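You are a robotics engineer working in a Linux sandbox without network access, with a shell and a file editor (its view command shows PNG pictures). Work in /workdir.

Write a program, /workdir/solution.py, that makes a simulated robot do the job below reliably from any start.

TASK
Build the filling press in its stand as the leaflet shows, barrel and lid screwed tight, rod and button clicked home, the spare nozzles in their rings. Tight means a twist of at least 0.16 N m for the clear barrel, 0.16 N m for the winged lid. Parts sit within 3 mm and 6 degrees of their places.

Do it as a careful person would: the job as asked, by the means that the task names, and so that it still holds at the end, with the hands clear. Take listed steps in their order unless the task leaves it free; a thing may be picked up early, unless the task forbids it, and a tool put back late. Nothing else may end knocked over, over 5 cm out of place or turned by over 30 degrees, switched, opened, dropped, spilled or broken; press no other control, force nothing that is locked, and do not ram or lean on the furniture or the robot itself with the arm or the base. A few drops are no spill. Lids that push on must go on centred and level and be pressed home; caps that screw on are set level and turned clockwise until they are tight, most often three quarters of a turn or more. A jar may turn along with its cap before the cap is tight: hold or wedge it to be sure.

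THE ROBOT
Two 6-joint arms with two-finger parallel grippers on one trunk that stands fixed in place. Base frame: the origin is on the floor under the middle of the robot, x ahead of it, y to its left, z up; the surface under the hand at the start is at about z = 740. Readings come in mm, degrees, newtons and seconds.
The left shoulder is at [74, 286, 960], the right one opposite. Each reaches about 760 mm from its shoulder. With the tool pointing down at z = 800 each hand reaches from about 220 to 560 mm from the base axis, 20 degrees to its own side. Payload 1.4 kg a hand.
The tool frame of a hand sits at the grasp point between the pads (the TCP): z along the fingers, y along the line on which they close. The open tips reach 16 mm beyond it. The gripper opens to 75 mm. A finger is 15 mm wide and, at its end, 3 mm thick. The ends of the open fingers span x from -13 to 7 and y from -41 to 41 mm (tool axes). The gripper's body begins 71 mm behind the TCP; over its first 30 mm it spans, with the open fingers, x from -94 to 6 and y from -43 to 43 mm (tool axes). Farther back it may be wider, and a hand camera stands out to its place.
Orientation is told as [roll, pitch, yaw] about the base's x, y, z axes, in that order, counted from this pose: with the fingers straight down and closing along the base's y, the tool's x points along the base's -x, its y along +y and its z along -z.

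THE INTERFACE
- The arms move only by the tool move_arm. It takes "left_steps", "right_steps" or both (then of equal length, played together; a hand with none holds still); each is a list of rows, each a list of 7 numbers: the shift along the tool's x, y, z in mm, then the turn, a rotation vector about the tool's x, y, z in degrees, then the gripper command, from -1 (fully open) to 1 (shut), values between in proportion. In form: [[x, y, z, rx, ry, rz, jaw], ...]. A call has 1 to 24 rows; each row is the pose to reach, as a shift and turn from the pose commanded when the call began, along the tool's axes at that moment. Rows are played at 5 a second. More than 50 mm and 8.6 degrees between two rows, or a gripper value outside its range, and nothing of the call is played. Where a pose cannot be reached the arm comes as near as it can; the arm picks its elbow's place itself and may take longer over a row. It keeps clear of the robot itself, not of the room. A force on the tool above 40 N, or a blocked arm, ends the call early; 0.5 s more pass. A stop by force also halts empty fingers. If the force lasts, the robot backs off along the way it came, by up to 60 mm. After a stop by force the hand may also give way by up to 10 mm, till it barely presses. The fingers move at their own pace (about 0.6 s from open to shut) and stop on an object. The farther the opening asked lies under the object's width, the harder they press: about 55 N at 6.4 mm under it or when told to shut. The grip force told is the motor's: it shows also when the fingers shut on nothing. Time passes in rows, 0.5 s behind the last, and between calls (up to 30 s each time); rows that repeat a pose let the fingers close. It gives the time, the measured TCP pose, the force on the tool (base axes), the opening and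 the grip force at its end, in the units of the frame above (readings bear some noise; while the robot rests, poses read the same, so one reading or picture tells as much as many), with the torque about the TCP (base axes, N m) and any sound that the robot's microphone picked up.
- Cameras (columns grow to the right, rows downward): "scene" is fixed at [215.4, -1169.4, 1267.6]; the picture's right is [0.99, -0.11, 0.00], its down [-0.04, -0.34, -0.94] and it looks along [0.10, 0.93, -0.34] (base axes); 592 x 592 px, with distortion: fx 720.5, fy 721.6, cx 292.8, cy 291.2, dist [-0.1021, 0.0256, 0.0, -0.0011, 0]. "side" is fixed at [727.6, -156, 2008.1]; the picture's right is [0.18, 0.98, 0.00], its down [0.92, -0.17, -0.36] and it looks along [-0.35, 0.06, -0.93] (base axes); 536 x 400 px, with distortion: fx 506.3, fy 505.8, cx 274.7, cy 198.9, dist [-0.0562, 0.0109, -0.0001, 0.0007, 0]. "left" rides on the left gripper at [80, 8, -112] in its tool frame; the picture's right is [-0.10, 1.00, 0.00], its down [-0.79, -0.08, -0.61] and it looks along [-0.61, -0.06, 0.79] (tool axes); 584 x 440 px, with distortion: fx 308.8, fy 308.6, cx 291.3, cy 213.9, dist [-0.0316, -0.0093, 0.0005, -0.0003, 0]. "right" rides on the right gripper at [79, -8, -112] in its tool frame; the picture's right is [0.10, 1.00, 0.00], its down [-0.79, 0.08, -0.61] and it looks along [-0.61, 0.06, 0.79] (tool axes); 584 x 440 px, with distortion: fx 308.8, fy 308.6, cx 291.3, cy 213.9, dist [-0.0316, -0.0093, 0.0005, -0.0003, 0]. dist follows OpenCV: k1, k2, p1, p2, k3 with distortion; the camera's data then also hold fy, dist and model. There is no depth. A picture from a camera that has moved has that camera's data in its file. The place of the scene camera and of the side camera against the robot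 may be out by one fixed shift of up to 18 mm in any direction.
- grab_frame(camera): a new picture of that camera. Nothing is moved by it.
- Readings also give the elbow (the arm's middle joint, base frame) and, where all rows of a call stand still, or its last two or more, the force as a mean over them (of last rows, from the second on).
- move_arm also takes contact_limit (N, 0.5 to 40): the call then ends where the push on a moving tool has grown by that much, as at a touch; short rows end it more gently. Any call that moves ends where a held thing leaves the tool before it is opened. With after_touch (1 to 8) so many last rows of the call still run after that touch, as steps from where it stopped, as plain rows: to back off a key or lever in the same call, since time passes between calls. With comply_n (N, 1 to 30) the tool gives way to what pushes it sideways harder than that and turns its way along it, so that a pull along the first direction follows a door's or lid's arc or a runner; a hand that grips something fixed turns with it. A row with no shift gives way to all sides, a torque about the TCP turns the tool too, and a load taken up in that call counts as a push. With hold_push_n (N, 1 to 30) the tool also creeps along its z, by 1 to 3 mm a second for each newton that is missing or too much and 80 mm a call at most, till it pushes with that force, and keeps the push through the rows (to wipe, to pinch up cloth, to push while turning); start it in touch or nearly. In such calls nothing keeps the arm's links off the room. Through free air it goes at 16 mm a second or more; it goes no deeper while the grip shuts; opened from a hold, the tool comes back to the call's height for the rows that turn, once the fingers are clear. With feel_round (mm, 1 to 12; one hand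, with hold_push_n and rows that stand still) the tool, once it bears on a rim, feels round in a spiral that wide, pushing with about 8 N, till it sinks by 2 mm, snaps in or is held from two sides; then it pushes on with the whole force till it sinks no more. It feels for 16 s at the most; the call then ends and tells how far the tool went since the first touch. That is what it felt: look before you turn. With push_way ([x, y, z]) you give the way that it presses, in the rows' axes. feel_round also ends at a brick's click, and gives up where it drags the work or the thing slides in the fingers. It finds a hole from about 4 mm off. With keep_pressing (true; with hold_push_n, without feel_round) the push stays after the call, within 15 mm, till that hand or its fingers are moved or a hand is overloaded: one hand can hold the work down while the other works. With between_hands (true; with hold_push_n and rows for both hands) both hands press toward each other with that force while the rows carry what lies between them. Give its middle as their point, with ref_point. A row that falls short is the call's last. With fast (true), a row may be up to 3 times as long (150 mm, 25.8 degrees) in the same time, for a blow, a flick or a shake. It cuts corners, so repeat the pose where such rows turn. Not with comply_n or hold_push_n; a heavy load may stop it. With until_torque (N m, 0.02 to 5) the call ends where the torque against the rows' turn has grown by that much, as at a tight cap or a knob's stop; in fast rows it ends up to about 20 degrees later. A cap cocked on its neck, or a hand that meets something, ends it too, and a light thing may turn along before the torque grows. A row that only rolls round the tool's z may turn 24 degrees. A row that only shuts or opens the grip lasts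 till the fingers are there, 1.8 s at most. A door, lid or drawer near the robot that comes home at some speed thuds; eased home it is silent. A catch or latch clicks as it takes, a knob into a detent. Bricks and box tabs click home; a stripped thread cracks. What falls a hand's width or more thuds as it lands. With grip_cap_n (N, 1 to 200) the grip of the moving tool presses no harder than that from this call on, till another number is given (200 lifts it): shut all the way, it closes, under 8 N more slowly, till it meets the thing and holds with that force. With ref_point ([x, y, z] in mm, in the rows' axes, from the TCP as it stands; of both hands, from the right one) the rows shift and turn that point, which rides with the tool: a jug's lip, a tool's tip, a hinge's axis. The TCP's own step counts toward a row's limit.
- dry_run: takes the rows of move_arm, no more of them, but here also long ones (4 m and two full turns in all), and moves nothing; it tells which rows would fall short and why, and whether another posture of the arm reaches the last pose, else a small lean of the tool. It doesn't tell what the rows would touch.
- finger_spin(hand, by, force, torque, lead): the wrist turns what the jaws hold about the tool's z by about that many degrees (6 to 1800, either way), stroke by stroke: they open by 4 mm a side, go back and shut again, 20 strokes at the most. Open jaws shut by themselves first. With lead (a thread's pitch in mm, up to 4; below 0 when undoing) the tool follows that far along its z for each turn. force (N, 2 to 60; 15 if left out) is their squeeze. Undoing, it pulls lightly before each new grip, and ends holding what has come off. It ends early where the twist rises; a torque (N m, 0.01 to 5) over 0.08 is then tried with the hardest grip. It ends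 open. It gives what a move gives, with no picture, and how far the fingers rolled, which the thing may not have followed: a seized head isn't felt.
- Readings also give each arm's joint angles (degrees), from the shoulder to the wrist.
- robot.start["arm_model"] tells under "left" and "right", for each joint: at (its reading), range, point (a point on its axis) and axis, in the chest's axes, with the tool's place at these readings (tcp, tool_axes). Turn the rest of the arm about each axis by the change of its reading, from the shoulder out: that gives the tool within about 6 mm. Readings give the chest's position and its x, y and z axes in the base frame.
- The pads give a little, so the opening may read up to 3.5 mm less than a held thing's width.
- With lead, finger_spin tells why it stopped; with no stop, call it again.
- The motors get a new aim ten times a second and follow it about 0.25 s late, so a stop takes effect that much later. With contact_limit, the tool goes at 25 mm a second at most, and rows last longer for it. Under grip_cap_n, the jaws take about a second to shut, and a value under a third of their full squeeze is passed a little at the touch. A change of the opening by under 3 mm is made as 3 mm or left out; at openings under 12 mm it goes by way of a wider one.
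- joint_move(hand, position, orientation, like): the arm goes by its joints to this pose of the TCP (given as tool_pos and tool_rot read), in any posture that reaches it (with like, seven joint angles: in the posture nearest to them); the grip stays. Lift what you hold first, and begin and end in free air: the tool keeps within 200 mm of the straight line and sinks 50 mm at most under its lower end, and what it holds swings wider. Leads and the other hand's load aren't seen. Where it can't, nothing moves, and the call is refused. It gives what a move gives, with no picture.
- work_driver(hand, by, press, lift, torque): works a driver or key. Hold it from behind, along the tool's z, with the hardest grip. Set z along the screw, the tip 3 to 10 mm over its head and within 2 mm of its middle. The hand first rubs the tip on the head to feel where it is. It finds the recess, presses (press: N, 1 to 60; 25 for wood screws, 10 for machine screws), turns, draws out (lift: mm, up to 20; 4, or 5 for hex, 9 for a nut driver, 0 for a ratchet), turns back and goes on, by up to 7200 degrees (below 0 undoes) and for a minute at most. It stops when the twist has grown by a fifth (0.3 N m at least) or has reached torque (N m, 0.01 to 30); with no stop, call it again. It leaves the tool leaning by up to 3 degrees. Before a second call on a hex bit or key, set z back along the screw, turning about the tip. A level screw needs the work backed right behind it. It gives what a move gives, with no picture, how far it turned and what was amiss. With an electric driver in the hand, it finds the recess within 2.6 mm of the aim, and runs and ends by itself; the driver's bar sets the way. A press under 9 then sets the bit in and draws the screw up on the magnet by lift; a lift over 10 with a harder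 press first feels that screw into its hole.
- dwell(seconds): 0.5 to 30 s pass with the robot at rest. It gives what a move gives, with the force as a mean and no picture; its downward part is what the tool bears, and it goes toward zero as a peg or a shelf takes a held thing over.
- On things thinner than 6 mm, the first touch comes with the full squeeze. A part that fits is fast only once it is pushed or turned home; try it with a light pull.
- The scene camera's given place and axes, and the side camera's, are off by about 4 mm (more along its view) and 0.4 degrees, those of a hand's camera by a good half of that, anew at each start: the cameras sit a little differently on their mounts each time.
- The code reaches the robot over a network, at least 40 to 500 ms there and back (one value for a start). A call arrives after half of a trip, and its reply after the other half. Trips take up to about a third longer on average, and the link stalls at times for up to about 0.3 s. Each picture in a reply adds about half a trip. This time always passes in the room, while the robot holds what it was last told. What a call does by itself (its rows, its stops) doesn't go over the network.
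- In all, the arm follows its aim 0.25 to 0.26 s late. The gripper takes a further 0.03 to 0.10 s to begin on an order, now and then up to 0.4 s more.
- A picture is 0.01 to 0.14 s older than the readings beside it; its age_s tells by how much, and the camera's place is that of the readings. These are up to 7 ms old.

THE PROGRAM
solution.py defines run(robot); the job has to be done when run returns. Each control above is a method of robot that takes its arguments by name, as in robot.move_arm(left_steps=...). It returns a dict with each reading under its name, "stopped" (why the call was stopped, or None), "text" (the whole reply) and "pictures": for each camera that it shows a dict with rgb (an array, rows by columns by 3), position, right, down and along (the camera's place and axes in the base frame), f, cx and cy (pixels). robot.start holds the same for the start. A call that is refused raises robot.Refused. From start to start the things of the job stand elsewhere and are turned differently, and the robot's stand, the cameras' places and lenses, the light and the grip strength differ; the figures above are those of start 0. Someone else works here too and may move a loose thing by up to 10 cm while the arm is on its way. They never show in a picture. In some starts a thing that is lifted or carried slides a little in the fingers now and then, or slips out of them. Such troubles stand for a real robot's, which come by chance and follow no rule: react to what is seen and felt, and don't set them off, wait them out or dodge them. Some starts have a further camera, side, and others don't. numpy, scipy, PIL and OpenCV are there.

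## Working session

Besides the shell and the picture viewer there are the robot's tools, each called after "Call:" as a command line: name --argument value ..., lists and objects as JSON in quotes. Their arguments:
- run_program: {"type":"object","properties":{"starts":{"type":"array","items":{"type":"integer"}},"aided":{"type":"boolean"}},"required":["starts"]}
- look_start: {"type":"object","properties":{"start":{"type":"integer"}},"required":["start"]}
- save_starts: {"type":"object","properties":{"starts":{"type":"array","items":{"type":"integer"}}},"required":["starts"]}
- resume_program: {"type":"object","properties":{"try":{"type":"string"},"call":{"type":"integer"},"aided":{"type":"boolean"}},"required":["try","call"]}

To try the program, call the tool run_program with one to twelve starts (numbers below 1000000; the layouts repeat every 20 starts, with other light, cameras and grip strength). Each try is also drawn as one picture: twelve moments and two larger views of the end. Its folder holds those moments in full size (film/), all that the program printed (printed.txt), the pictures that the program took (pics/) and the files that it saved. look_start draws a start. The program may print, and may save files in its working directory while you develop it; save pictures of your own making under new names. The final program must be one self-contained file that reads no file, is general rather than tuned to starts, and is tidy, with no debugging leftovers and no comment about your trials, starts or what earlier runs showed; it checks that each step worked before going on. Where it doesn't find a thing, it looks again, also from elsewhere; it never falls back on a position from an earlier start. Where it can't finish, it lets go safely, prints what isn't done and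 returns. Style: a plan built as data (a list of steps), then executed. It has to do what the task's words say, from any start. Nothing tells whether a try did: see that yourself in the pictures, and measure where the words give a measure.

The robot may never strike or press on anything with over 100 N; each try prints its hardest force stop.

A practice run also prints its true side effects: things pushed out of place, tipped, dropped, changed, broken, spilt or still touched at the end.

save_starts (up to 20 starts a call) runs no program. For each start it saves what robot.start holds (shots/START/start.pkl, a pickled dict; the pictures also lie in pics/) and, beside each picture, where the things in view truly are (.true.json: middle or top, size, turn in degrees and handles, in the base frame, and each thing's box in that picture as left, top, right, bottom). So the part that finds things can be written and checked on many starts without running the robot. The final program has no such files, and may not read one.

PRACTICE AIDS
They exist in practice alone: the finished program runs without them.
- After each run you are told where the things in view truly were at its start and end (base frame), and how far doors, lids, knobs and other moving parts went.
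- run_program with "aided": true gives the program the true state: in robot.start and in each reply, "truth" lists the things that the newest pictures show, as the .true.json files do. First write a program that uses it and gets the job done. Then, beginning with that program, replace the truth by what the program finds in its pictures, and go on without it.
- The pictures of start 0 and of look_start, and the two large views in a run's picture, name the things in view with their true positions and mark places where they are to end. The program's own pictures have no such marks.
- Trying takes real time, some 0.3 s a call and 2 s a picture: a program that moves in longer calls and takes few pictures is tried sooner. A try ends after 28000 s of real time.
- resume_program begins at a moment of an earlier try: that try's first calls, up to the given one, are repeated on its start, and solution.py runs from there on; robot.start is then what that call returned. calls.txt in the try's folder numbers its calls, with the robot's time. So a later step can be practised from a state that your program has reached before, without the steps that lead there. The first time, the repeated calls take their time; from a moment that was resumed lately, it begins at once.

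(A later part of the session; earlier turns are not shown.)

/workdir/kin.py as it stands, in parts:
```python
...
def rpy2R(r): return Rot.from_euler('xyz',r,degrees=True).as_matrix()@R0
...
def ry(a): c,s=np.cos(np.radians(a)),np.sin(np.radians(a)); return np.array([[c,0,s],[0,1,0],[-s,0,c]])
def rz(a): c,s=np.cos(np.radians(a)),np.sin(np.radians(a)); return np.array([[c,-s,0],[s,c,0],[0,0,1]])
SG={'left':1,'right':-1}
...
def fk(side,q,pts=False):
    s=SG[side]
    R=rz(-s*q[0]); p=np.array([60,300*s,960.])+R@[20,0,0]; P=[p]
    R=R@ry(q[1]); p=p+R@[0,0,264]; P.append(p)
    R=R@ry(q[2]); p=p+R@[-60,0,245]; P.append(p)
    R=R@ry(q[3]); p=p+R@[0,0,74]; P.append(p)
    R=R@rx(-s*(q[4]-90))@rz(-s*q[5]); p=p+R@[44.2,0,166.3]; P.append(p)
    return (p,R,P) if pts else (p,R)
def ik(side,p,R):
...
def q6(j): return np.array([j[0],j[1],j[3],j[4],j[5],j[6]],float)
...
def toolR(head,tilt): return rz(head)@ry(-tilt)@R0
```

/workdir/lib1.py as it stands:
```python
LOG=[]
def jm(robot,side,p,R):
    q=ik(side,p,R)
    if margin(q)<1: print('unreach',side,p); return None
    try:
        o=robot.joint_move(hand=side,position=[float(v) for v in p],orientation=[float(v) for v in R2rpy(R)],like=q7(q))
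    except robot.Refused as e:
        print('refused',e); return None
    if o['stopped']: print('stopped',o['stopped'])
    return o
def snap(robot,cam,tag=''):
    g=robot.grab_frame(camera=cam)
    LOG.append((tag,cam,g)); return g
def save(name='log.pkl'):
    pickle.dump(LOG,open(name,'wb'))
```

View /workdir/v/a.png

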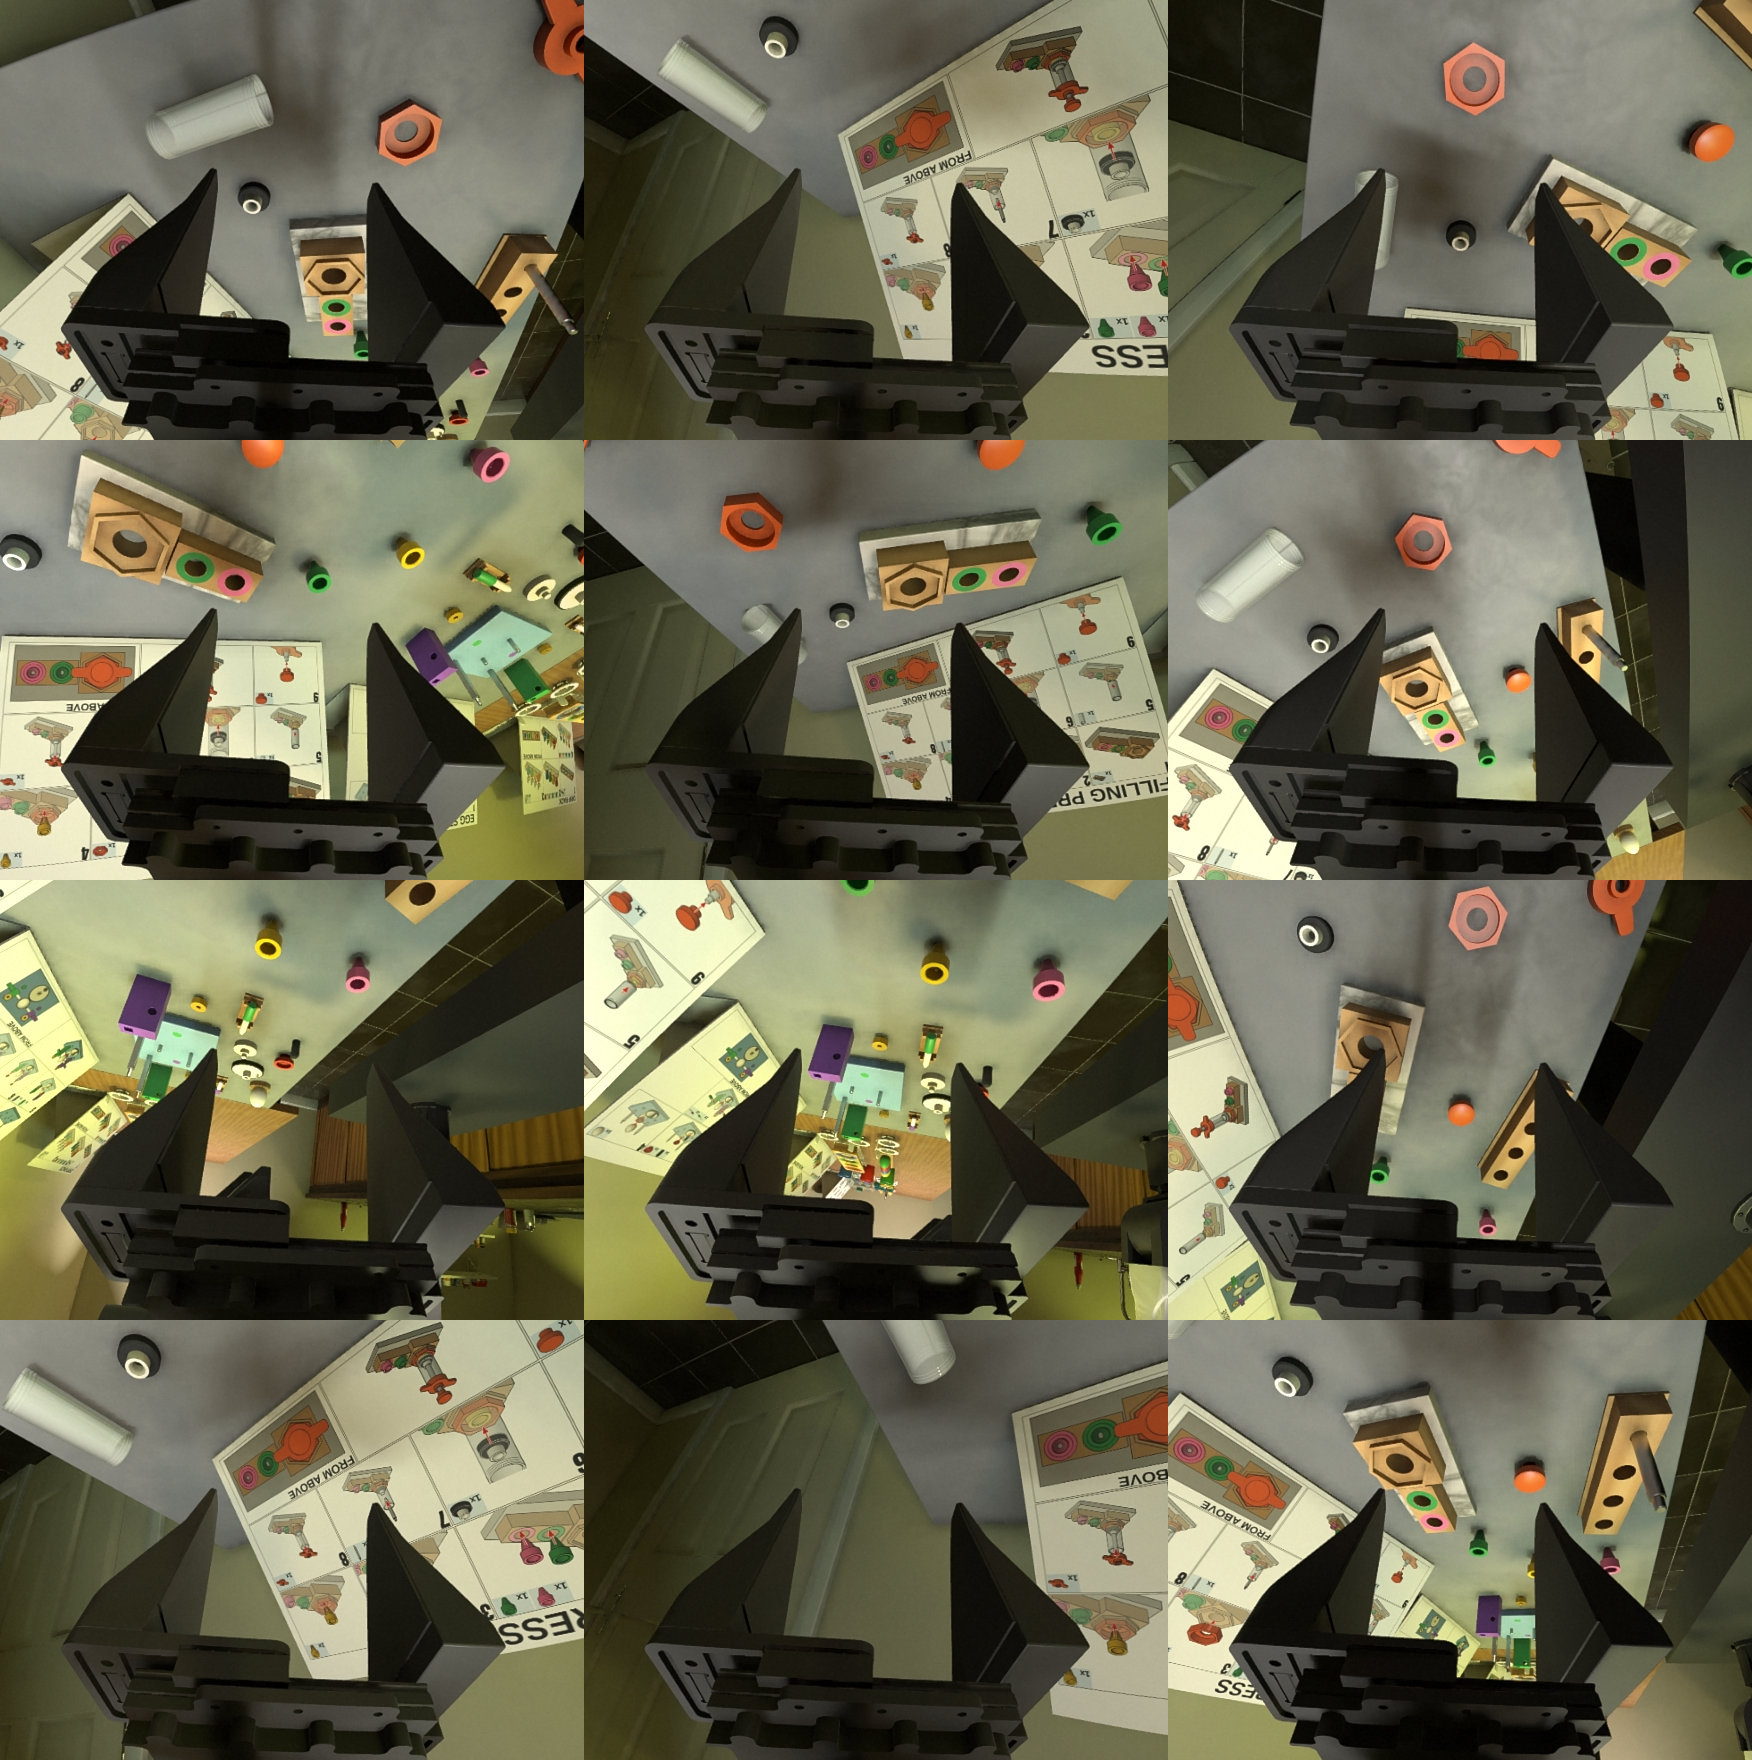

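```bash
cd /workdir; cat > sfm.py <<'E'
from kin import *
import scipy.sparse as sp, scipy.sparse.linalg as spl
def und(p,uv):
    K=np.array([[p['f'],0,p['cx']],[0,p['fy'],p['cy']],[0,0,1]])
    return cv2.undistortPoints(np.asarray(uv,np.float64).reshape(-1,1,2),K,np.array(p['dist'],float)).reshape(-1,2)
def camR(p):
    R=np.array([p['right'],p['down'],p['along']]).T; u,_,v=np.linalg.svd(R); return u@v
def feats(p,mask):
    g=cv2.cvtColor(p['rgb'],cv2.COLOR_RGB2GRAY)
    s=cv2.SIFT_create(1500,contrastThreshold=0.02,enable_precise_upscale=True)
    k,d=s.detectAndCompute(g,mask)
    if d is None: return np.zeros((0,2)),np.zeros((0,128),np.float32)
    d=np.sqrt(d/d.sum(1,keepdims=True))
    return und(p,[x.pt for x in k]),d
def tri(C,D):
    A=np.eye(3)[None]-D[:,:,None]*D[:,None,:]
    return np.linalg.solve(A.sum(0)+1e-9*np.eye(3),np.einsum('nij,nj->i',A,C))
def tracks(P,F):
    par={}
    def find(a):
        while par.setdefault(a,a)!=a: a=par[a]
        return a
    for i in range(len(P)):
        for j in range(i):
            if min(len(F[i][0]),len(F[j][0]))<10: continue
            S=F[i][1]@F[j][1].T; d=np.sqrt(np.maximum(2-2*S,0))
            b=d.argmin(1); s2=np.partition(d,1,axis=1)[:,1]
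            a=np.nonzero((d.min(1)<0.75*s2)&(d.argmin(0)[b]==np.arange(len(b))))[0]; b=b[a]
            if len(a)<12: continue
            x1=F[i][0][a]; x2=F[j][0][b]
            D1=np.c_[x1,np.ones(len(a))]@camR(P[i]).T; D2=np.c_[x2,np.ones(len(a))]@camR(P[j]).T
            t=P[i]['position']-P[j]['position']; n=np.cross(D1,t); n/=np.linalg.norm(n,axis=1)[:,None]
            ok=abs((n*D2).sum(1))/np.linalg.norm(D2,axis=1)<0.2
            a,b,x1,x2=a[ok],b[ok],x1[ok],x2[ok]
            if len(a)<12: continue
            E,m=cv2.findEssentialMat(x1,x2,np.eye(3),cv2.USAC_MAGSAC,0.999,1.0/308)
            if m is None or m.sum()<12: continue
            for u,v in zip(a[m.ravel()>0],b[m.ravel()>0]): par[find((i,u))]=find((j,v))
    G={}
    for k in list(par): G.setdefault(find(k),[]).append(k)
    return [g for g in G.values() if len(g)>=3 and len({i for i,_ in g})==len(g)]
def skew(v):
    S=np.zeros(v.shape[:-1]+(3,3)); S[...,0,1]=-v[...,2];S[...,0,2]=v[...,1];S[...,1,0]=v[...,2];S[...,1,2]=-v[...,0];S[...,2,0]=-v[...,1];S[...,2,1]=v[...,0]; return S
def ba(C,R,X,ci,pi,xy,C0,R0_,Xfix=None,it=30,sc=(20,0.1)):
    nc,npt=len(C),len(X)
    for k in range(it):
        d=X[pi]-C[ci]; Y=np.einsum('nji,nj->ni',R[ci],d); z=np.maximum(Y[:,2],20)
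        r=(Y[:,:2]/z[:,None]-xy)*308; e=np.linalg.norm(r,axis=1)
        c=max(0.7,20*0.7**k); w=1/np.sqrt(1+(e/c)**2)/0.4
        Jp=np.zeros((len(z),2,3)); Jp[:,0,0]=Jp[:,1,1]=308/z; Jp[:,:,2]=-308*Y[:,:2]/z[:,None]**2
        JX=Jp@R[ci].transpose(0,2,1)*w[:,None,None]; JC=np.concatenate([-JX,JX@skew(d)],2)
        n=len(z); rows=np.repeat(np.arange(2*n),9)
        cols=np.concatenate([ci[:,None]*6+np.arange(6),nc*6+pi[:,None]*3+np.arange(3)],1)[:,None,:].repeat(2,1).ravel()
        J=sp.csr_matrix((np.concatenate([JC,JX],2).ravel(),(rows,cols)),shape=(2*n,nc*6+npt*3))
        H=(J.T@J); g=J.T@(r*w[:,None]).ravel()
        pw=np.r_[np.tile([1/sc[0]**2]*3+[1/sc[1]**2]*3,nc),np.full(npt*3,1e-5)]
        pr=np.r_[np.c_[C-C0,Rot.from_matrix(R@R0_.transpose(0,2,1)).as_rotvec()].ravel(),np.zeros(npt*3)]
        if Xfix:
            for i,(x,s) in Xfix.items(): pw[nc*6+i*3:nc*6+i*3+3]=1/np.array(s)**2; pr[nc*6+i*3:nc*6+i*3+3]=X[i]-x
        dx=-spl.spsolve((H+sp.diags(pw)).tocsc(),g+pw*pr)
        dc=dx[:nc*6].reshape(-1,6); C=C+dc[:,:3]; R=Rot.from_rotvec(dc[:,3:]).as_matrix()@R; X=X+dx[nc*6:].reshape(-1,3)
    return C,R,X,e
E
cat > t1.py <<'E'
from sfm import *
import sys
d=sys.argv[1]
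L=pickle.load(open(d+'/log.pkl','rb'))
P=[g['pictures'][c] for o,c,g in L]
M={}
for s in SG:
    a=np.array([p['rgb'].max(2) for p,l in zip(P,L) if l[1]==s]); m=(np.percentile(a,75,axis=0)<75).astype(np.uint8)
    m[:120]=0
    m=cv2.morphologyEx(m,cv2.MORPH_CLOSE,np.ones((9,9))); m=cv2.dilate(m,np.ones((13,13))); m[330:,60:520]=1; M[s]=255*(1-m)
    cv2.imwrite(f'v/mask_{s}.png',M[s])
F=[feats(p,M[l[1]]) for p,l in zip(P,L)]
T=tracks(P,F); print(len(T))
C0=np.array([p['position'] for p in P]); Rr=np.array([camR(p) for p in P])
X=[];ci=[];pi=[];xy=[]
for g in T:
    I=[i for i,_ in g]; x=np.array([F[i][0][k] for i,k in g]); D=np.einsum('nij,nj->ni',Rr[I],np.c_[x,np.ones(len(I))]); D/=np.linalg.norm(D,axis=1)[:,None]
    p=tri(C0[I],D)
    if (((p-C0[I])*D).sum(1)<100).any() or np.linalg.norm(p-[500,0,800])>900: continue
    pi+=[len(X)]*len(I); X.append(p); ci+=I; xy+=list(x)
X=np.array(X);ci=np.array(ci);pi=np.array(pi);xy=np.array(xy)
C,R,X,e=ba(C0,Rr,X,ci,pi,xy,C0,Rr)
print(len(X),len(e),np.median(e),(e<1).mean())
n=np.bincount(ci[e<1],minlength=len(C))
for i in range(len(C)): print(L[i][1],n[i],np.round(C[i]-C0[i],1),np.round(Rot.from_matrix(R[i]@Rr[i].T).as_rotvec(degrees=True),2))
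pickle.dump((C,R,X,ci,pi,xy,e),open(d+'/ba.pkl','wb'))
E
time python3 t1.py runs/006_start0; python3 t1.py runs/006_start19 | head -2
```

```text
1987
1840 10731 0.32801236119861105 0.812133072407045
right 8 [3.4 6.7 4.6] [-1.13  0.91  4.51]
right 119 [-13.3  -3.1  -1.8] [-2.14  2.15  3.97]
right 40 [-1.3 -3.1  3.6] [-0.09  1.11  4.72]
right 135 [-1.3 -3.4  0.2] [-1.26 -0.77  4.22]
right 115 [-8.4 -2.4  2.6] [-2.22  0.55  4.1 ]
right 49 [6.  1.1 0.6] [0.48 0.28 4.67]
right 84 [6.1 6.5 3.2] [-0.15 -1.87  3.49]
right 137 [6.1 1.2 4.1] [-1.4  -1.59  3.29]
right 34 [8.  8.7 5.6] [-0.61  1.34  4.25]
right 139 [-13.   -2.1  -3. ] [-2.48  1.52  4.  ]
right 23 [ -6.8 -10.6   5.4] [-1.22  3.98  4.9 ]
right 96 [5.1 0.6 6.2] [-1.53 -0.55  3.84]
right 96 [-7.1 -3.1  0.3] [-1.15  1.38  4.3 ]
right 111 [-0.1 -3.1  2. ] [-0.65  0.07  4.68]
right 64 [ 1.4 -0.4  3.1] [-1.67  0.53  3.9 ]
right 41 [8.4 7.3 0.4] [ 0.89 -0.04  4.67]
right 164 [-6.3 -4.1 -1.7] [-1.46  0.26  4.07]
right 68 [-8.9 -0.5  4.2] [-2.06  1.76  3.97]
right 61 [-2.5 -4.3  3.5] [-0.89  1.14  4.38]
right 181 [ 1.2 -2.7  3.7] [-2.21 -0.8   3.69]
right 31 [-8.3 -8.2  1. ] [-2.09  2.51  4.18]
right 45 [ 2.5 -0.6  5.3] [-1.25  0.09  4.35]
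right 97 [5.3 3.4 6.9] [-1.05  0.96  4.59]
right 60 [5.7 0.3 1.8] [-0.16 -0.87  4.15]
right 100 [-0.4 -1.9  0.2] [-2.81 -0.44  2.7 ]
right 51 [4.6 3.2 6.3] [-0.82  0.88  4.65]
right 172 [5.3 0.3 5.8] [-1.94 -0.32  3.84]
right 83 [6.4 7.6 7. ] [-1.42  0.52  4.36]
right 114 [6.5 6.7 7.3] [-1.35 -0.04  4.01]
right 50 [ 3.8  0.8 -1.6] [-0.74 -1.3   3.58]
right 82 [-13.6   2.   -3.5] [-1.11 -0.01  4.32]
right 7 [-46.    5.  -42.7] [ 3.13 -9.21  4.53]
right 112 [ 1.4 -2.5  2.9] [-1.07  0.26  4.36]
right 191 [-6.8 -4.4  6.7] [-3.26  1.3   3.51]
right 112 [-3.8 -4.5  0.3] [-0.91  0.02  4.18]
right 109 [ 3.6 -0.6  3.1] [-0.91 -0.24  4.51]
left 202 [-3.1  6.4 -0.4] [ 1.38  0.12 -3.2 ]
left 119 [ 3.9 -0.2 -3.3] [ 1.07 -1.28 -3.1 ]
left 77 [ 2.9  1.3 -4.4] [ 0.77 -0.37 -3.44]
left 123 [-7.1  6.5 -0.4] [ 0.75  1.35 -2.81]
left 68 [ 3.2  0.4 -6. ] [ 0.41 -0.91 -3.2 ]
left 172 [-5.2  5.8 -4.2] [ 1.22  0.01 -3.35]
left 176 [ 3.7 -1.9 -2.4] [ 1.88 -1.49 -2.76]
left 68 [  2.  -11.6  -4.6] [ 0.37 -0.36 -3.48]
left 277 [4.4 2.9 2.2] [ 2.29 -0.63 -2.88]
left 138 [ 4.  -2.3 -1.9] [ 1.02 -1.34 -3.15]
left 257 [-3.6  6.4 -1.8] [ 2.1  0.5 -2.9]
left 104 [-2.3  6.5 -2. ] [ 1.05 -0.34 -3.32]
left 37 [ 5.4 -5.1  0.9] [ 1.29 -1.32 -3.17]
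left 209 [-2.   7.4  5.2] [ 1.97  1.11 -2.59]
left 168 [ 5.3 -3.7 -0.3] [ 1.61 -0.64 -2.99]
left 101 [ 3.4 -2.8 -5. ] [ 0.91 -0.15 -3.51]
left 251 [-1.2  6.   0.1] [ 2.15  0.1  -2.94]
left 67 [ 2.1  2.5 -6.2] [ 0.73 -1.17 -3.16]
left 180 [ 3.4 -8.3 -1.5] [ 1.18 -1.34 -3.12]
left 200 [ 5.5 -4.3 -1.1] [ 1.09 -0.98 -3.12]
left 192 [3.2 2.4 0. ] [ 1.94 -0.86 -3.04]
left 184 [-0.3  4.1 -1.8] [ 1.73  0.51 -3.24]
left 107 [ 1.6  4.5 -2.4] [ 1.06 -0.67 -3.22]
left 10 [ -1.1 -17.4   2.1] [ 2.61  1.   -2.82]
left 219 [4.5 2.8 3.5] [ 2.35 -0.76 -2.73]
left 173 [ 5.  -5.  -4.5] [ 1.05 -0.97 -3.2 ]
left 119 [ 3.7 -7.5 -4.1] [ 1.34 -0.6  -3.36]
left 183 [ 2.9  2.4 -5.6] [ 1.57 -0.63 -3.18]
left 113 [ 3.8 -5.9 -3.8] [ 1.25 -0.66 -3.15]
left 131 [ 5.  -1.7 -0.1] [ 1.29 -0.45 -3.37]
left 197 [4.3 1.4 3.5] [ 1.95 -0.29 -2.88]
left 235 [-3.1  6.6  0.1] [ 1.9   0.27 -3.1 ]
left 152 [ 6.1 -6.2  2. ] [ 1.74 -1.25 -2.95]
left 142 [ 4.9 -0.1 -0.3] [ 1.28 -0.56 -3.39]
left 111 [-5.6  6.4 -2.2] [ 0.65  0.41 -3.29]
left 272 [-2.5  5.4 -3.2] [ 1.99  0.1  -3.18]
1891
1766 10065 0.362326548160852 0.7942374565325385
real	4m2.164s
user	4m12.666s
sys	0m5.858s
```

```bash
cd /workdir; cat > t2.py <<'E'
from sfm import *
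import sys
from scipy.optimize import least_squares
np.set_printoptions(linewidth=200,suppress=True,precision=2)
d=sys.argv[1]
L=pickle.load(open(d+'/log.pkl','rb'))
P=[g['pictures'][c] for o,c,g in L]
C,R,X,ci,pi,xy,e=pickle.load(open(d+'/ba.pkl','rb'))
n=np.bincount(ci[e<1],minlength=len(C))
# mounts as reported
TP=[np.array(o[c+'_tool_pos']) for o,c,g in L]; TR=[rpy2R(o[c+'_tool_rot']) for o,c,g in L]
Q=np.array([q6(o[c+'_joint angles']) for o,c,g in L])
mount={}
for s in SG:
    I=[i for i in range(len(L)) if L[i][1]==s]
    m=np.array([TR[i].T@(P[i]['position']-TP[i]) for i in I]); r=Rot.from_matrix([TR[i].T@camR(P[i]) for i in I])
    print(s,m.mean(0),m.std(0),np.std((r*r.mean().inv()).as_rotvec(degrees=True),axis=0)); mount[s]=(m.mean(0),r.mean().as_matrix())
    print(' fk-read',np.array([fk(s,Q[i])[0]-TP[i] for i in I]).std(0))
Qc=np.array([ik(l[1],p['position']-camR(p)@mount[l[1]][1].T@mount[l[1]][0],camR(p)@mount[l[1]][1].T) for p,l in zip(P,L)])
def grav(s,q):
    p,Rt,Pp=fk(s,q,True); a=rz(-SG[s]*q[0]); 
    ms=[(0.5*(Pp[0]+Pp[1]),1.2),(0.5*(Pp[1]+Pp[2]),1.0),(0.5*(Pp[2]+Pp[3]),0.45),(Pp[3]+Rt[:,2]*50,0.9)]
    ax=a[:,1]; t=[0]
    for k in range(3): t.append(sum(np.cross(c-Pp[k],[0,0,-9.81e-3*m])@ax for c,m in ms[k:]))
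    ax5=-SG[s]*(a@ry(q[1]+q[2]+q[3]))[:,0]
    t.append(np.cross(ms[3][0]-Pp[3],[0,0,-9.81e-3*.9])@ax5); t.append(0)
    return np.array(t)
G=np.array([grav(l[1],q) for l,q in zip(L,Qc)])
I=[i for i in range(len(L)) if n[i]>=55]
def model(x,i,useg):
    s=L[i][1]; y=x[7:25] if s=='right' else x[25:43]
    p,Rt=fk(s,Qc[i]+y[:6]+useg*y[12:18]*G[i])
    return p+Rt@(mount[s][0]+y[6:9]),Rt@Rot.from_rotvec(y[9:12],degrees=True).as_matrix()@mount[s][1]
def gauge(x,i):
    Rg=Rot.from_rotvec(x[3:6],degrees=True).as_matrix(); o=np.array([400,0,900])
    return Rg@(C[i]-o)*(1+x[6]/100)+o+x[:3],Rg@R[i]
def res(x,useg,pr=True):
    r=[]
    for i in I:
        c,Rc=model(x,i,useg); c2,R2=gauge(x,i)
        r.append(np.r_[c2-c,Rot.from_matrix(R2@Rc.T).as_rotvec(degrees=True)*5])
    if not pr: return np.array(r)
    w=np.r_[[1e-3]*7,np.tile([.1]*6+[.5]*3+[3]*3+[.2]*6,2)]
    return np.r_[np.ravel(r),w*x]
for useg in (0,1):
    x=least_squares(res,np.zeros(43),args=(useg,),loss='soft_l1').x
    r=res(x,useg,False); print('useg',useg,'rms',r.std(0)/[1,1,1,5,5,5]); print(x[:7]); print(x[7:25]); print(x[25:])
for i,rr in zip(I,r):
    s=L[i][1]; y=x[7:25] if s=='right' else x[25:43]
    c2,R2=gauge(x,i); Rt=R2@mount[s][1].T@Rot.from_rotvec(y[9:12],degrees=True).as_matrix().T; p=c2-Rt@(mount[s][0]+y[6:9])
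    print(s,n[i],'dq',ik(s,p,Rt)-Qc[i],'G',G[i,1:5],'mv',np.sign(Qc[i]-Qc[i-1]).astype(int),'dTCP',p-TP[i])
E
python3 t2.py runs/006_start0;python3 t2.py runs/006_start19 | head -12
```

```text
left [  79.23    7.37 -112.54] [0.36 0.25 0.17] [0.04 0.03 0.03]
 fk-read [0.23 0.29 0.2 ]
right [  79.89   -8.01 -111.81] [0.25 0.3  0.17] [0.05 0.03 0.03]
 fk-read [0.25 0.23 0.27]
useg 0 rms [0.84 0.73 0.66 0.16 0.16 0.14]
[ 8.68 -5.04 -7.06 -0.59 -0.38 -0.09  1.32]
[ 0.06  1.55 -1.09  0.48  0.83 -4.41  2.43 -0.82 -2.23  0.07 -0.07  0.04  0.    0.    0.    0.   -0.   -0.  ]
[ 0.66  0.99  0.37 -1.94  0.21 -2.93 -4.77  0.6   3.3  -0.12  0.02 -0.04  0.    0.    0.    0.    0.    0.  ]
useg 1 rms [0.82 0.72 0.63 0.13 0.12 0.13]
[ 8.55 -5.31 -8.35 -0.59 -0.32 -0.13  1.32]
[ 0.01  1.39 -0.6   0.51  0.79 -4.41  2.46 -0.78 -1.01  0.07 -0.22  0.03  0.    0.02 -0.1   0.38  2.17  0.  ]
[ 0.7   1.11 -0.94 -1.92  0.2  -2.92 -4.67  0.66  4.18 -0.12 -0.07 -0.04  0.   -0.    0.27  0.07  0.89  0.  ]
right 119 dq [-0.09  2.22 -2.15  1.1   0.45 -4.52] G [10.91  4.62  0.24 -0.18] mv [ 1  1 -1  1  1  1] dTCP [-0.38 -4.52 -9.15]
right 135 dq [ 0.18  1.65 -1.14  0.63  0.81 -4.45] G [8.07 4.93 0.35 0.06] mv [ 1 -1  1 -1 -1  1] dTCP [ 3.69 -2.82 -7.42]
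right 115 dq [ 0.25  1.34 -0.58  0.29  0.62 -4.31] G [ 4.51  4.87  0.41 -0.08] mv [-1 -1  1 -1  1  1] dTCP [ 0.42 -3.38 -4.35]
right 84 dq [ 0.06  1.73 -1.63  1.    0.92 -4.39] G [8.67 5.01 0.44 0.18] mv [ 1  1 -1 -1 -1 -1] dTCP [ 6.37  1.06 -5.84]
right 137 dq [-0.22  1.81 -1.68  1.14  0.76 -4.43] G [9.18 5.2  0.63 0.07] mv [ 1  1  1 -1  1  1] dTCP [ 7.5  -1.77 -6.59]
right 139 dq [ 0.07  1.99 -1.77  1.16  0.56 -4.49] G [10.31  4.98  0.44 -0.1 ] mv [-1  1 -1 -1  1  1] dTCP [-0.6  -3.87 -9.47]
right 96 dq [-0.01  1.43 -1.02  0.68  1.06 -4.36] G [4.74 4.84 0.4  0.07] mv [ 1 -1  1 -1 -1 -1] dTCP [ 5.36 -4.11 -2.56]
right 96 dq [ 0.09  1.27 -0.36  0.11  0.88 -4.29] G [ 8.62  4.74  0.17 -0.05] mv [-1  1 -1  1  1  1] dTCP [ 0.97 -5.38 -6.36]
right 111 dq [ 0.13  1.87 -1.45  0.59  0.63 -4.51] G [9.43 4.65 0.08 0.01] mv [ 1  1 -1 -1 -1  1] dTCP [ 3.48 -2.22 -6.96]
right 64 dq [-0.01  1.31 -0.39  0.04  1.   -4.26] G [ 7.16  4.82  0.37 -0.01] mv [-1 -1  1 -1  1 -1] dTCP [ 3.83 -5.07 -5.4 ]
right 164 dq [-0.04  1.69 -1.22  0.78  1.16 -4.41] G [8.92 4.81 0.23 0.08] mv [-1 -1  1 -1  1  1] dTCP [ 1.63 -6.76 -8.05]
right 68 dq [ 0.63  0.94 -0.33  0.46  1.37 -3.87] G [ 4.62  4.94  0.37 -0.08] mv [-1 -1  1 -1  1  1] dTCP [-1.16 -3.73 -2.29]
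right 61 dq [-0.2   1.71 -1.18  0.74  0.76 -4.56] G [ 7.56  4.48  0.12 -0.01] mv [ 1  1 -1 -1 -1 -1] dTCP [ 2.49 -6.85 -4.75]
right 181 dq [ 0.02  1.61 -1.11  0.72  0.61 -4.41] G [ 6.99  5.11  0.6  -0.03] mv [ 1 -1  1 -1  1  1] dTCP [ 4.58 -2.37 -5.46]
right 97 dq [ 0.12  1.56 -1.21  0.7   0.46 -4.45] G [ 7.21  4.49  0.11 -0.08] mv [ 1  1 -1 -1  1  1] dTCP [ 4.77 -0.49 -2.68]
right 60 dq [-0.1   1.88 -1.72  0.96  0.83 -4.51] G [9.01 4.7  0.17 0.11] mv [ 1  1 -1  1 -1  1] dTCP [ 6.9  -2.06 -6.61]
right 100 dq [-0.09  1.4  -0.57  0.24  1.41 -4.43] G [8.5  5.26 0.72 0.1 ] mv [-1 -1  1 -1 -1 -1] dTCP [ 4.2  -6.97 -8.01]
right 172 dq [-0.19  1.96 -1.95  1.23  0.49 -4.42] G [ 9.38  5.03  0.47 -0.06] mv [ 1  1 -1 -1  1 -1] dTCP [ 6.39 -1.74 -5.19]
right 83 dq [ 0.06  1.7  -1.45  0.91  0.51 -4.38] G [ 7.21  4.76  0.26 -0.06] mv [-1 -1  1 -1  1 -1] dTCP [ 5.24  1.16 -3.03]
right 114 dq [-0.08  1.66 -1.36  0.85  0.69 -4.26] G [ 6.72  4.76  0.31 -0.02] mv [ 1 -1  1 -1 -1  1] dTCP [ 6.12 -0.1  -2.92]
right 82 dq [ 0.22  1.58 -1.04  0.62  1.15 -4.35] G [9.17 4.61 0.12 0.13] mv [-1  1 -1  1  1  1] dTCP [-1.45 -4.06 -9.13]
right 112 dq [ 0.06  1.6  -1.08  0.63  0.89 -4.37] G [7.55 4.73 0.17 0.02] mv [ 1 -1  1 -1 -1  1] dTCP [ 4.32 -3.96 -5.2 ]
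right 191 dq [ 0.03  1.82 -1.73  0.93  0.11 -4.5 ] G [ 9.57  4.67  0.12 -0.29] mv [ 1  1 -1 -1  1  1] dTCP [ 0.67 -1.68 -5.06]
right 112 dq [-0.07  1.48 -0.89  0.45  1.03 -4.32] G [7.56 4.68 0.11 0.06] mv [-1 -1  1  1 -1 -1] dTCP [ 3.22 -5.97 -6.11]
right 109 dq [ 0.09  1.73 -1.39  0.74  0.56 -4.52] G [8.82 4.82 0.25 0.02] mv [ 1  1 -1 -1  1 -1] dTCP [ 4.67 -1.5  -5.7 ]
left 202 dq [ 0.77  1.09  0.22 -1.72  0.1  -2.74] G [ 5.17  4.69  0.28 -0.05] mv [-1 -1  1 -1  1  1] dTCP [ 1.73 -3.78 -6.06]
left 119 dq [ 0.78  1.11  0.32 -2.03  0.4  -2.77] G [6.58 4.78 0.32 0.08] mv [ 1  1 -1  1 -1 -1] dTCP [ 3.66 -4.01 -7.86]
left 77 dq [ 0.76  0.94  0.62 -2.29  0.23 -2.89] G [ 7.78  4.64  0.09 -0.05] mv [ 1  1 -1  1  1  1] dTCP [ 3.08 -4.92 -8.63]
left 123 dq [ 0.57  1.28 -0.14 -1.72 -0.06 -2.91] G [ 9.63  4.49 -0.08 -0.24] mv [-1  1 -1  1  1  1] dTCP [ 3.73 -5.1  -8.67]
left 68 dq [ 0.62  1.25 -0.04 -1.77  0.29 -2.82] G [8.16 4.54 0.01 0.09] mv [ 1 -1  1 -1 -1 -1] dTCP [ 4.51 -3.64 -9.31]
left 172 dq [ 0.75  1.24  0.03 -1.66  0.18 -2.85] G [ 7.72  4.7   0.18 -0.03] mv [-1 -1  1 -1  1  1] dTCP [ 2.01 -5.08 -7.89]
left 176 dq [ 1.03  1.27  0.45 -2.11  0.63 -2.83] G [ 6.17  5.29  0.72 -0.02] mv [ 1 -1  1 -1 -1 -1] dTCP [ 1.48 -6.97 -7.99]
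left 68 dq [ 0.81  1.54 -0.65 -1.34  0.32 -2.83] G [ 8.96  4.55 -0.03  0.01] mv [-1  1 -1  1 -1 -1] dTCP [ 5.5  -8.84 -8.31]
left 277 dq [ 0.66  1.08  0.35 -1.75  0.12 -3.02] G [5.46 5.18 0.69 0.04] mv [-1 -1  1 -1 -1  1] dTCP [ 4.52 -2.64 -6.11]
left 138 dq [ 0.85  1.25  0.13 -1.92  0.44 -2.81] G [6.66 4.72 0.38 0.07] mv [ 1  1 -1  1 -1 -1] dTCP [ 3.15 -4.95 -7.74]
left 257 dq [ 0.71  1.23  0.14 -1.75  0.1  -2.95] G [ 8.32  5.02  0.5  -0.16] mv [-1  1 -1  1  1  1] dTCP [ 1.8  -5.62 -8.04]
left 104 dq [ 0.66  0.93  0.51 -2.01  0.15 -2.85] G [5.8  4.42 0.09 0.02] mv [-1 -1  1  1 -1 -1] dTCP [ 2.51 -1.31 -7.2 ]
left 209 dq [ 0.63  1.1   0.41 -1.83  0.02 -2.8 ] G [ 4.44  4.78  0.51 -0.2 ] mv [ 1 -1  1 -1  1  1] dTCP [ 2.3  -2.72 -5.27]
left 168 dq [ 0.58  0.86  0.57 -1.88  0.18 -2.86] G [8.32 5.03 0.46 0.01] mv [ 1  1 -1  1 -1 -1] dTCP [ 6.11 -4.   -7.26]
left 101 dq [ 0.73  1.35 -0.03 -1.85  0.27 -3.02] G [ 9.41  4.65  0.08 -0.09] mv [ 1  1 -1  1  1  1] dTCP [ 2.08 -6.7  -9.36]
left 251 dq [ 0.82  0.92  0.69 -2.12  0.18 -2.95] G [ 4.72  5.06  0.52 -0.16] mv [-1 -1  1 -1  1  1] dTCP [ 1.19 -4.68 -5.96]
left 67 dq [ 0.62  1.1   0.4  -2.16  0.45 -2.87] G [7.67 4.67 0.21 0.07] mv [ 1  1 -1  1 -1 -1] dTCP [ 3.13 -3.5  -9.39]
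left 180 dq [ 0.9   1.11  0.27 -1.8   0.46 -2.81] G [8.05 5.03 0.45 0.06] mv [-1  1 -1  1 -1 -1] dTCP [ 4.1  -7.56 -7.63]
left 200 dq [ 0.65  1.19  0.23 -1.87  0.27 -2.89] G [6.56 4.91 0.38 0.02] mv [ 1 -1  1 -1  1  1] dTCP [ 4.83 -5.27 -7.11]
left 192 dq [ 0.79  1.06  0.44 -1.94  0.27 -2.91] G [6.09 4.94 0.56 0.04] mv [-1 -1  1 -1 -1  1] dTCP [ 3.56 -3.24 -6.86]
left 184 dq [ 0.74  1.17  0.11 -1.58 -0.07 -2.96] G [ 9.69  5.    0.46 -0.09] mv [-1  1 -1  1  1  1] dTCP [ 4.58 -5.15 -8.82]
left 107 dq [ 0.59  0.93  0.51 -1.98  0.17 -2.87] G [5.9  4.55 0.14 0.06] mv [ 1 -1  1 -1 -1 -1] dTCP [ 3.84 -1.24 -7.34]
left 219 dq [ 0.64  1.14  0.44 -1.95  0.1  -2.97] G [4.94 5.05 0.73 0.06] mv [-1 -1  1 -1 -1  1] dTCP [ 4.07 -2.18 -6.11]
left 173 dq [ 0.65  1.22 -0.09 -1.58  0.25 -2.9 ] G [10.46  4.6   0.28  0.07] mv [ 1  1 -1  1  1 -1] dTCP [ 6.3  -6.09 -8.91]
left 119 dq [ 0.68  1.8  -0.86 -1.23  0.17 -3.09] G [10.27  4.92  0.39 -0.05] mv [ 1 -1  1 -1  1  1] dTCP [ 3.19 -8.54 -9.12]
left 183 dq [ 0.64  1.05  0.44 -1.84  0.18 -2.92] G [10.13  4.68  0.3   0.09] mv [-1  1 -1  1 -1  1] dTCP [  6.08  -2.55 -10.42]
left 113 dq [ 0.44  2.87 -3.21  0.09 -0.05 -3.09] G [11.61  4.94  0.46 -0.  ] mv [ 1  1 -1 -1  1 -1] dTCP [ 5.17 -6.96 -9.82]
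left 131 dq [ 0.79  0.91  0.65 -2.19  0.06 -2.95] G [ 6.02  4.88  0.37 -0.06] mv [-1 -1  1 -1  1  1] dTCP [ 3.9  -5.22 -6.59]
left 197 dq [ 0.53  1.2   0.25 -1.95  0.06 -3.04] G [ 5.86  4.75  0.54 -0.13] mv [ 1 -1  1 -1  1  1] dTCP [ 2.82 -3.68 -5.59]
left 235 dq [ 0.81  1.07  0.41 -1.87  0.14 -2.84] G [ 5.9   4.8   0.48 -0.09] mv [-1 -1 -1  1 -1  1] dTCP [ 1.91 -4.17 -6.93]
left 152 dq [ 0.69  0.83  0.79 -2.09  0.1  -2.94] G [6.77 5.14 0.56 0.11] mv [-1  1 -1  1 -1 -1] dTCP [ 6.77 -4.39 -6.78]
left 142 dq [ 0.66  1.09  0.4  -2.03  0.07 -3.1 ] G [ 6.17  4.83  0.38 -0.05] mv [ 1 -1  1 -1  1  1] dTCP [ 3.2  -4.73 -6.48]
left 111 dq [ 0.57  0.86  0.42 -1.86 -0.01 -2.96] G [ 7.72  4.54 -0.03 -0.09] mv [-1  1 -1  1  1  1] dTCP [ 3.84 -3.34 -7.39]
left 272 dq [ 0.84  1.16  0.23 -1.85  0.19 -3.04] G [ 8.41  4.98  0.4  -0.17] mv [ 1  1  1 -1  1  1] dTCP [-0.31 -7.22 -7.99]
left [  78.73    8.09 -112.7 ] [0.43 0.46 0.29] [0.04 0.04 0.03]
 fk-read [0.23 0.26 0.19]
right [  79.11   -8.12 -111.47] [0.29 0.46 0.27] [0.03 0.04 0.03]
 fk-read [0.22 0.29 0.27]
useg 0 rms [0.79 0.71 0.79 0.15 0.15 0.13]
[-11.32 -11.95  -1.88  -0.3    3.08  -1.57   1.84]
[-2.18  0.52 -0.    5.29 -1.71 -0.22  0.96  0.82 -2.7  -0.01 -0.03 -0.05  0.   -0.    0.   -0.    0.    0.  ]
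[ 1.62  0.46  0.04  1.08  0.24 -0.99 -1.93  0.95 -3.2   0.02 -0.11 -0.06  0.    0.    0.    0.    0.    0.  ]
useg 1 rms [0.78 0.68 0.67 0.09 0.14 0.12]
[-12.14 -11.65  -1.92  -0.28   3.16  -1.55   1.74]
[-2.12  0.05 -0.29  5.42 -1.79 -0.18  0.86  0.83 -1.53  0.01 -0.11 -0.05  0.    0.05  0.03  0.61  1.35 -0.  ]
[ 1.65 -0.03 -0.34  1.35  0.23 -0.94 -1.96  0.96 -1.97 -0.   -0.27 -0.06 -0.    0.05  0.06  0.36  1.55  0.  ]Exception ignored on flushing sys.stdout:
BrokenPipeError: [Errno 32] Broken pipe
```

```bash
cd /workdir; cat > lib2.py <<'E'
np.set_printoptions(linewidth=200,suppress=True,precision=2)
def rv(R): return Rot.from_matrix(R).as_rotvec(degrees=True)
def rm(v): return Rot.from_rotvec(v,degrees=True).as_matrix()
class Arm:
    def __init__(s,robot,side):
        s.r=robot; s.side=side; s.jaw=-1; s.take(robot.start); s.cp,s.cR=s.p.copy(),s.R.copy()
    def take(s,o):
        s.o=o; s.p=np.array(o[s.side+'_tool_pos'],float); s.R=rpy2R(o[s.side+'_tool_rot']); s.q=q6(o[s.side+'_joint angles']); s.f=np.array(o[s.side+'_ft_force']); s.t=np.array(o[s.side+'_torque']); s.w=o[s.side+'_grip_width']
    def jm(s,p,R):
        o=jm(s.r,s.side,p,R); s.take(o); s.cp,s.cR=np.array(p,float),R
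    def go(s,p,R=None,jaw=None,step=30,rstep=7,hold=0,**kw):
        p=np.array(p,float); R=s.cR if R is None else R
        jaw=s.jaw if jaw is None else jaw
        while True:
            d=s.cR.T@(p-s.cp); v=rv(s.cR.T@R)
            n=int(max(1,np.ceil(np.linalg.norm(d)/step),np.ceil(np.linalg.norm(v)/rstep)))
            m=min(n,24-hold)
            rows=[[*map(float,d*k/n),*map(float,v*k/n),float(jaw)] for k in range(1,m+1)]
            if m==n: rows+= [rows[-1]]*hold
            o=s.r.move_arm(**{s.side+'_steps':rows},**kw); s.take(o)
            s.cp=s.cp+s.cR@d*m/n; s.cR=s.cR@rm(v*m/n); s.jaw=jaw
            if o['stopped']: s.cp,s.cR=s.p.copy(),s.R.copy()
            if m==n or o['stopped']: return o
    def rep(s,tag=''):
        print(tag,'cmd',s.cp,'err',s.p-s.cp,rv(s.R@s.cR.T),'dq',s.q-ik(s.side,s.cp,s.cR),'F',s.f,s.t,'w',s.w,s.o['stopped'] or '')
E
cat kin.py lib1.py lib2.py > solution.py; cat >> solution.py <<'E'
def run(robot):
    L=Arm(robot,'left'); A=Arm(robot,'right')
    L.jm([300,330,1000],toolR(0,0))
    for P,R in (([440,-90,900],toolR(25,5)),([560,-200,900],toolR(10,35))):
        P=np.array(P,float)
        A.jm(P,R); A.rep('jm')
        A.take(robot.dwell(seconds=1)); A.rep('dwell')
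        A.take(robot.dwell(seconds=3)); A.rep('dwell')
        for k in range(8):
            A.go(A.cp+[0,0,-3]); A.rep('down3')
        A.go(A.cp+[0,0,-20],step=4); A.rep('down20')
        A.go(A.cp+[0,0,20],step=4); A.rep('up20')
        for k in range(8):
            A.go(A.cp+[1,0,0]); A.rep('x1')
        for k in range(8):
            A.go(A.cp+[0,1,0]); A.rep('y1')
        for k in range(8):
            A.go(A.cp+(P-A.p),rm(rv(R@A.R.T))@A.cR); print('servo',A.p-P,rv(A.R@R.T))
        for amp in (3,6):
            # decaying circle
            rows=[]
            for k in range(16):
                a=amp*(1-k/15)*(-1)**k
                rows.append([a,a,a*0.5,a*0.3,a*0.3,a*0.1,-1])
            A.take(robot.move_arm(right_steps=rows)); A.rep('dither')
E
```

```text
(no output)
```

Call:
run_program --starts '[0]' --aided true

```text
start 0: the program ran to its end; ended at 89 s after 79 calls; force stops 0; side effects: none; picture: runs/007_start0/film.png
truly, at the start (base frame, mm): press stand middle [446.0, -48.0, 765.0], turned 84.0 degrees; nozzle ring middle [353.0, -226.0, 747.0], turned -128.0 degrees; pink nozzle middle [250.0, 192.0, 759.0], turned -4.0 degrees; yellow nozzle middle [358.0, 189.0, 759.0], turned 24.0 degrees; green nozzle middle [426.0, 105.0, 759.0], turned -93.0 degrees; piston middle [510.0, -185.0, 751.0], turned -85.0 degrees; clear barrel middle [517.0, -280.0, 760.0], turned -174.0 degrees; plunger rod middle [227.0, -50.0, 798.0], turned -103.0 degrees; winged lid middle [230.0, -279.0, 751.0], turned 124.0 degrees; thumb button middle [329.0, -7.0, 752.0], turned 128.0 degrees; drying block middle [242.0, 14.0, 756.0], turned -103.0 degrees; green felt pen middle [347.0, 364.0, 758.0], turned -90.0 degrees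; leaflet middle [689.0, 11.0, 873.0], turned -76.0 degrees; pen rest middle [347.0, 359.0, 749.0], turned -90.0 degrees; thumb nut middle [422.0, 370.0, 747.0], turned -90.0 degrees; crank handle middle [247.0, 410.0, 756.0], turned -90.0 degrees
truly, at the end (base frame, mm): press stand middle [446.0, -48.0, 765.0], turned 84.0 degrees; nozzle ring middle [353.0, -226.0, 747.0], turned -128.0 degrees; pink nozzle middle [250.0, 192.0, 759.0], turned -4.0 degrees; yellow nozzle middle [358.0, 189.0, 759.0], turned 24.0 degrees; green nozzle middle [426.0, 105.0, 759.0], turned -93.0 degrees; piston middle [510.0, -185.0, 751.0], turned -85.0 degrees; clear barrel middle [517.0, -280.0, 760.0], turned -174.0 degrees; plunger rod middle [227.0, -50.0, 798.0], turned -103.0 degrees; winged lid middle [230.0, -279.0, 751.0], turned 124.0 degrees; thumb button middle [329.0, -7.0, 752.0], turned 128.0 degrees; green felt pen middle [347.0, 364.0, 758.0], turned -90.0 degrees; leaflet middle [689.0, 11.0, 873.0], turned -76.0 degrees; crank handle middle [247.0, 410.0, 756.0], turned -90.0 degrees; pen rest middle [347.0, 359.0, 749.0], turned -90.0 degrees; thumb nut middle [422.0, 370.0, 747.0], turned -90.0 degrees; purple pen holder middle [490.0, 365.0, 782.0], turned -90.0 degrees
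 [ 565. -200.  876.] err [0.4 0.  1.5] [ 0.07 -0.39 -0.1 ] dq [-0.06 -0.32  0.39 -0.38  0.02  0.09] F [-2.9 -0.7 -0.3] [ 0.02 -0.01 -0.03] w 75.0 
x1 cmd [ 566. -200.  876.] err [0.3 0.  1.5] [ 0.07 -0.39 -0.1 ] dq [-0.03 -0.33  0.34 -0.42  0.04  0.11] F [-6.8 -0.8 -0.5] [ 0.04 -0.09 -0.02] w 75.0 
x1 cmd [ 567. -200.  876.] err [-0.2  0.3  1.7] [ 0.07 -0.39 -0.1 ] dq [ 0.09 -0.44  0.49 -0.46  0.05  0.13] F [-3.1 -0.1  0.2] [ 0.   -0.08 -0.07] w 75.0 
x1 cmd [ 568. -200.  876.] err [1.  0.4 1.8] [ 0.07 -0.39 -0.1 ] dq [ 0.02 -0.26  0.14 -0.39  0.06  0.15] F [-2.8 -0.7 -0.7] [ 0.   -0.05 -0.03] w 75.0 
y1 cmd [ 568. -199.  876.] err [ 1.  -0.6  1.8] [ 0.07 -0.39 -0.1 ] dq [-0.11 -0.3   0.21 -0.42 -0.01  0.05] F [-2.5 -0.4  0.4] [ 0.03  0.   -0.01] w 75.0 
y1 cmd [ 568. -198.  876.] err [ 0.9 -0.8  1.9] [ 0.07 -0.39 -0.  ] dq [-0.13 -0.34  0.29 -0.45  0.02 -0.05] F [-3.1 -1.1 -0.4] [ 0.01 -0.03 -0.04] w 75.0 
y1 cmd [ 568. -197.  876.] err [ 0.9 -1.8  2. ] [ 0.07 -0.39 -0.  ] dq [-0.25 -0.39  0.36 -0.48 -0.05 -0.15] F [-1.9 -0.7 -0.2] [ 0.   -0.05  0.01] w 75.0 
y1 cmd [ 568. -196.  876.] err [ 1.4 -1.6  2.1] [ 0.07 -0.39  0.1 ] dq [-0.17 -0.23  0.03 -0.31 -0.12 -0.25] F [2.8 0.3 0.3] [0.02 0.02 0.03] w 75.0 
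y1 cmd [ 568. -195.  876.] err [ 1.1 -1.3  1.5] [ 0.05 -0.3   0.2 ] dq [-0.19 -0.18  0.11 -0.25 -0.19 -0.35] F [-1.2 -0.8  0.4] [0.03 0.   0.01] w 75.0 
y1 cmd [ 568. -194.  876.] err [ 0.8 -0.9  1.8] [ 0.07 -0.39  0.2 ] dq [-0.12 -0.32  0.19 -0.28 -0.26 -0.35] F [ 1.9 -0.2  0.7] [0.02 0.02 0.04] w 75.0 
y1 cmd [ 568. -193.  876.] err [ 0.4 -0.3  1.5] [ 0.05 -0.3   0.3 ] dq [-0.04 -0.27  0.26 -0.31 -0.23 -0.25] F [-1.3 -0.9 -0.7] [0.02 0.   0.03] w 75.0 
y1 cmd [ 568. -192.  876.] err [ 0.5 -1.3  1.5] [ 0.05 -0.3   0.3 ] dq [-0.26 -0.32  0.34 -0.34 -0.3  -0.35] F [-2.9 -0.6  0.1] [-0.01  0.    0.07] w 75.0 
servo [-0.1  2.1 -4.9] [0.11 0.32 0.01]
servo [-2.   0.4 -2. ] [-0.09  0.49 -0.1 ]
servo [-0.1 -0.5  0.4] [-0.12  0.18 -0.36]
servo [ 1.4 -0.6  1.6] [-0.19 -0.34  0.03]
servo [ 1.1 -1.   1.7] [ 0.12 -0.18  0.06]
servo [-0.6  0.6 -0.8] [-0.02  0.1   0.1 ]
servo [-0.6  0.2 -0.8] [0.06 0.11 0.16]
servo [-0.5 -0.1 -0.1] [0.06 0.11 0.06]
dither cmd [ 560.4 -199.9  903.3] err [-0.1 -0.2 -0.1] [-0.02  0.1   0.  ] dq [-0.01  0.04  0.01  0.14 -0.09 -0.1 ] F [-0.1 -0.7 -0.9] [-0.01 -0.01  0.02] w 75.0 
dither cmd [ 560.4 -199.9  903.3] err [-0.7 -0.  -2.6] [-0.1   0.09  0.04] dq [ 0.09  0.04  0.51 -0.36  0.01 -0.  ] F [-1.  -0.6  1.1] [0.01 0.   0.  ] w 75.0
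```

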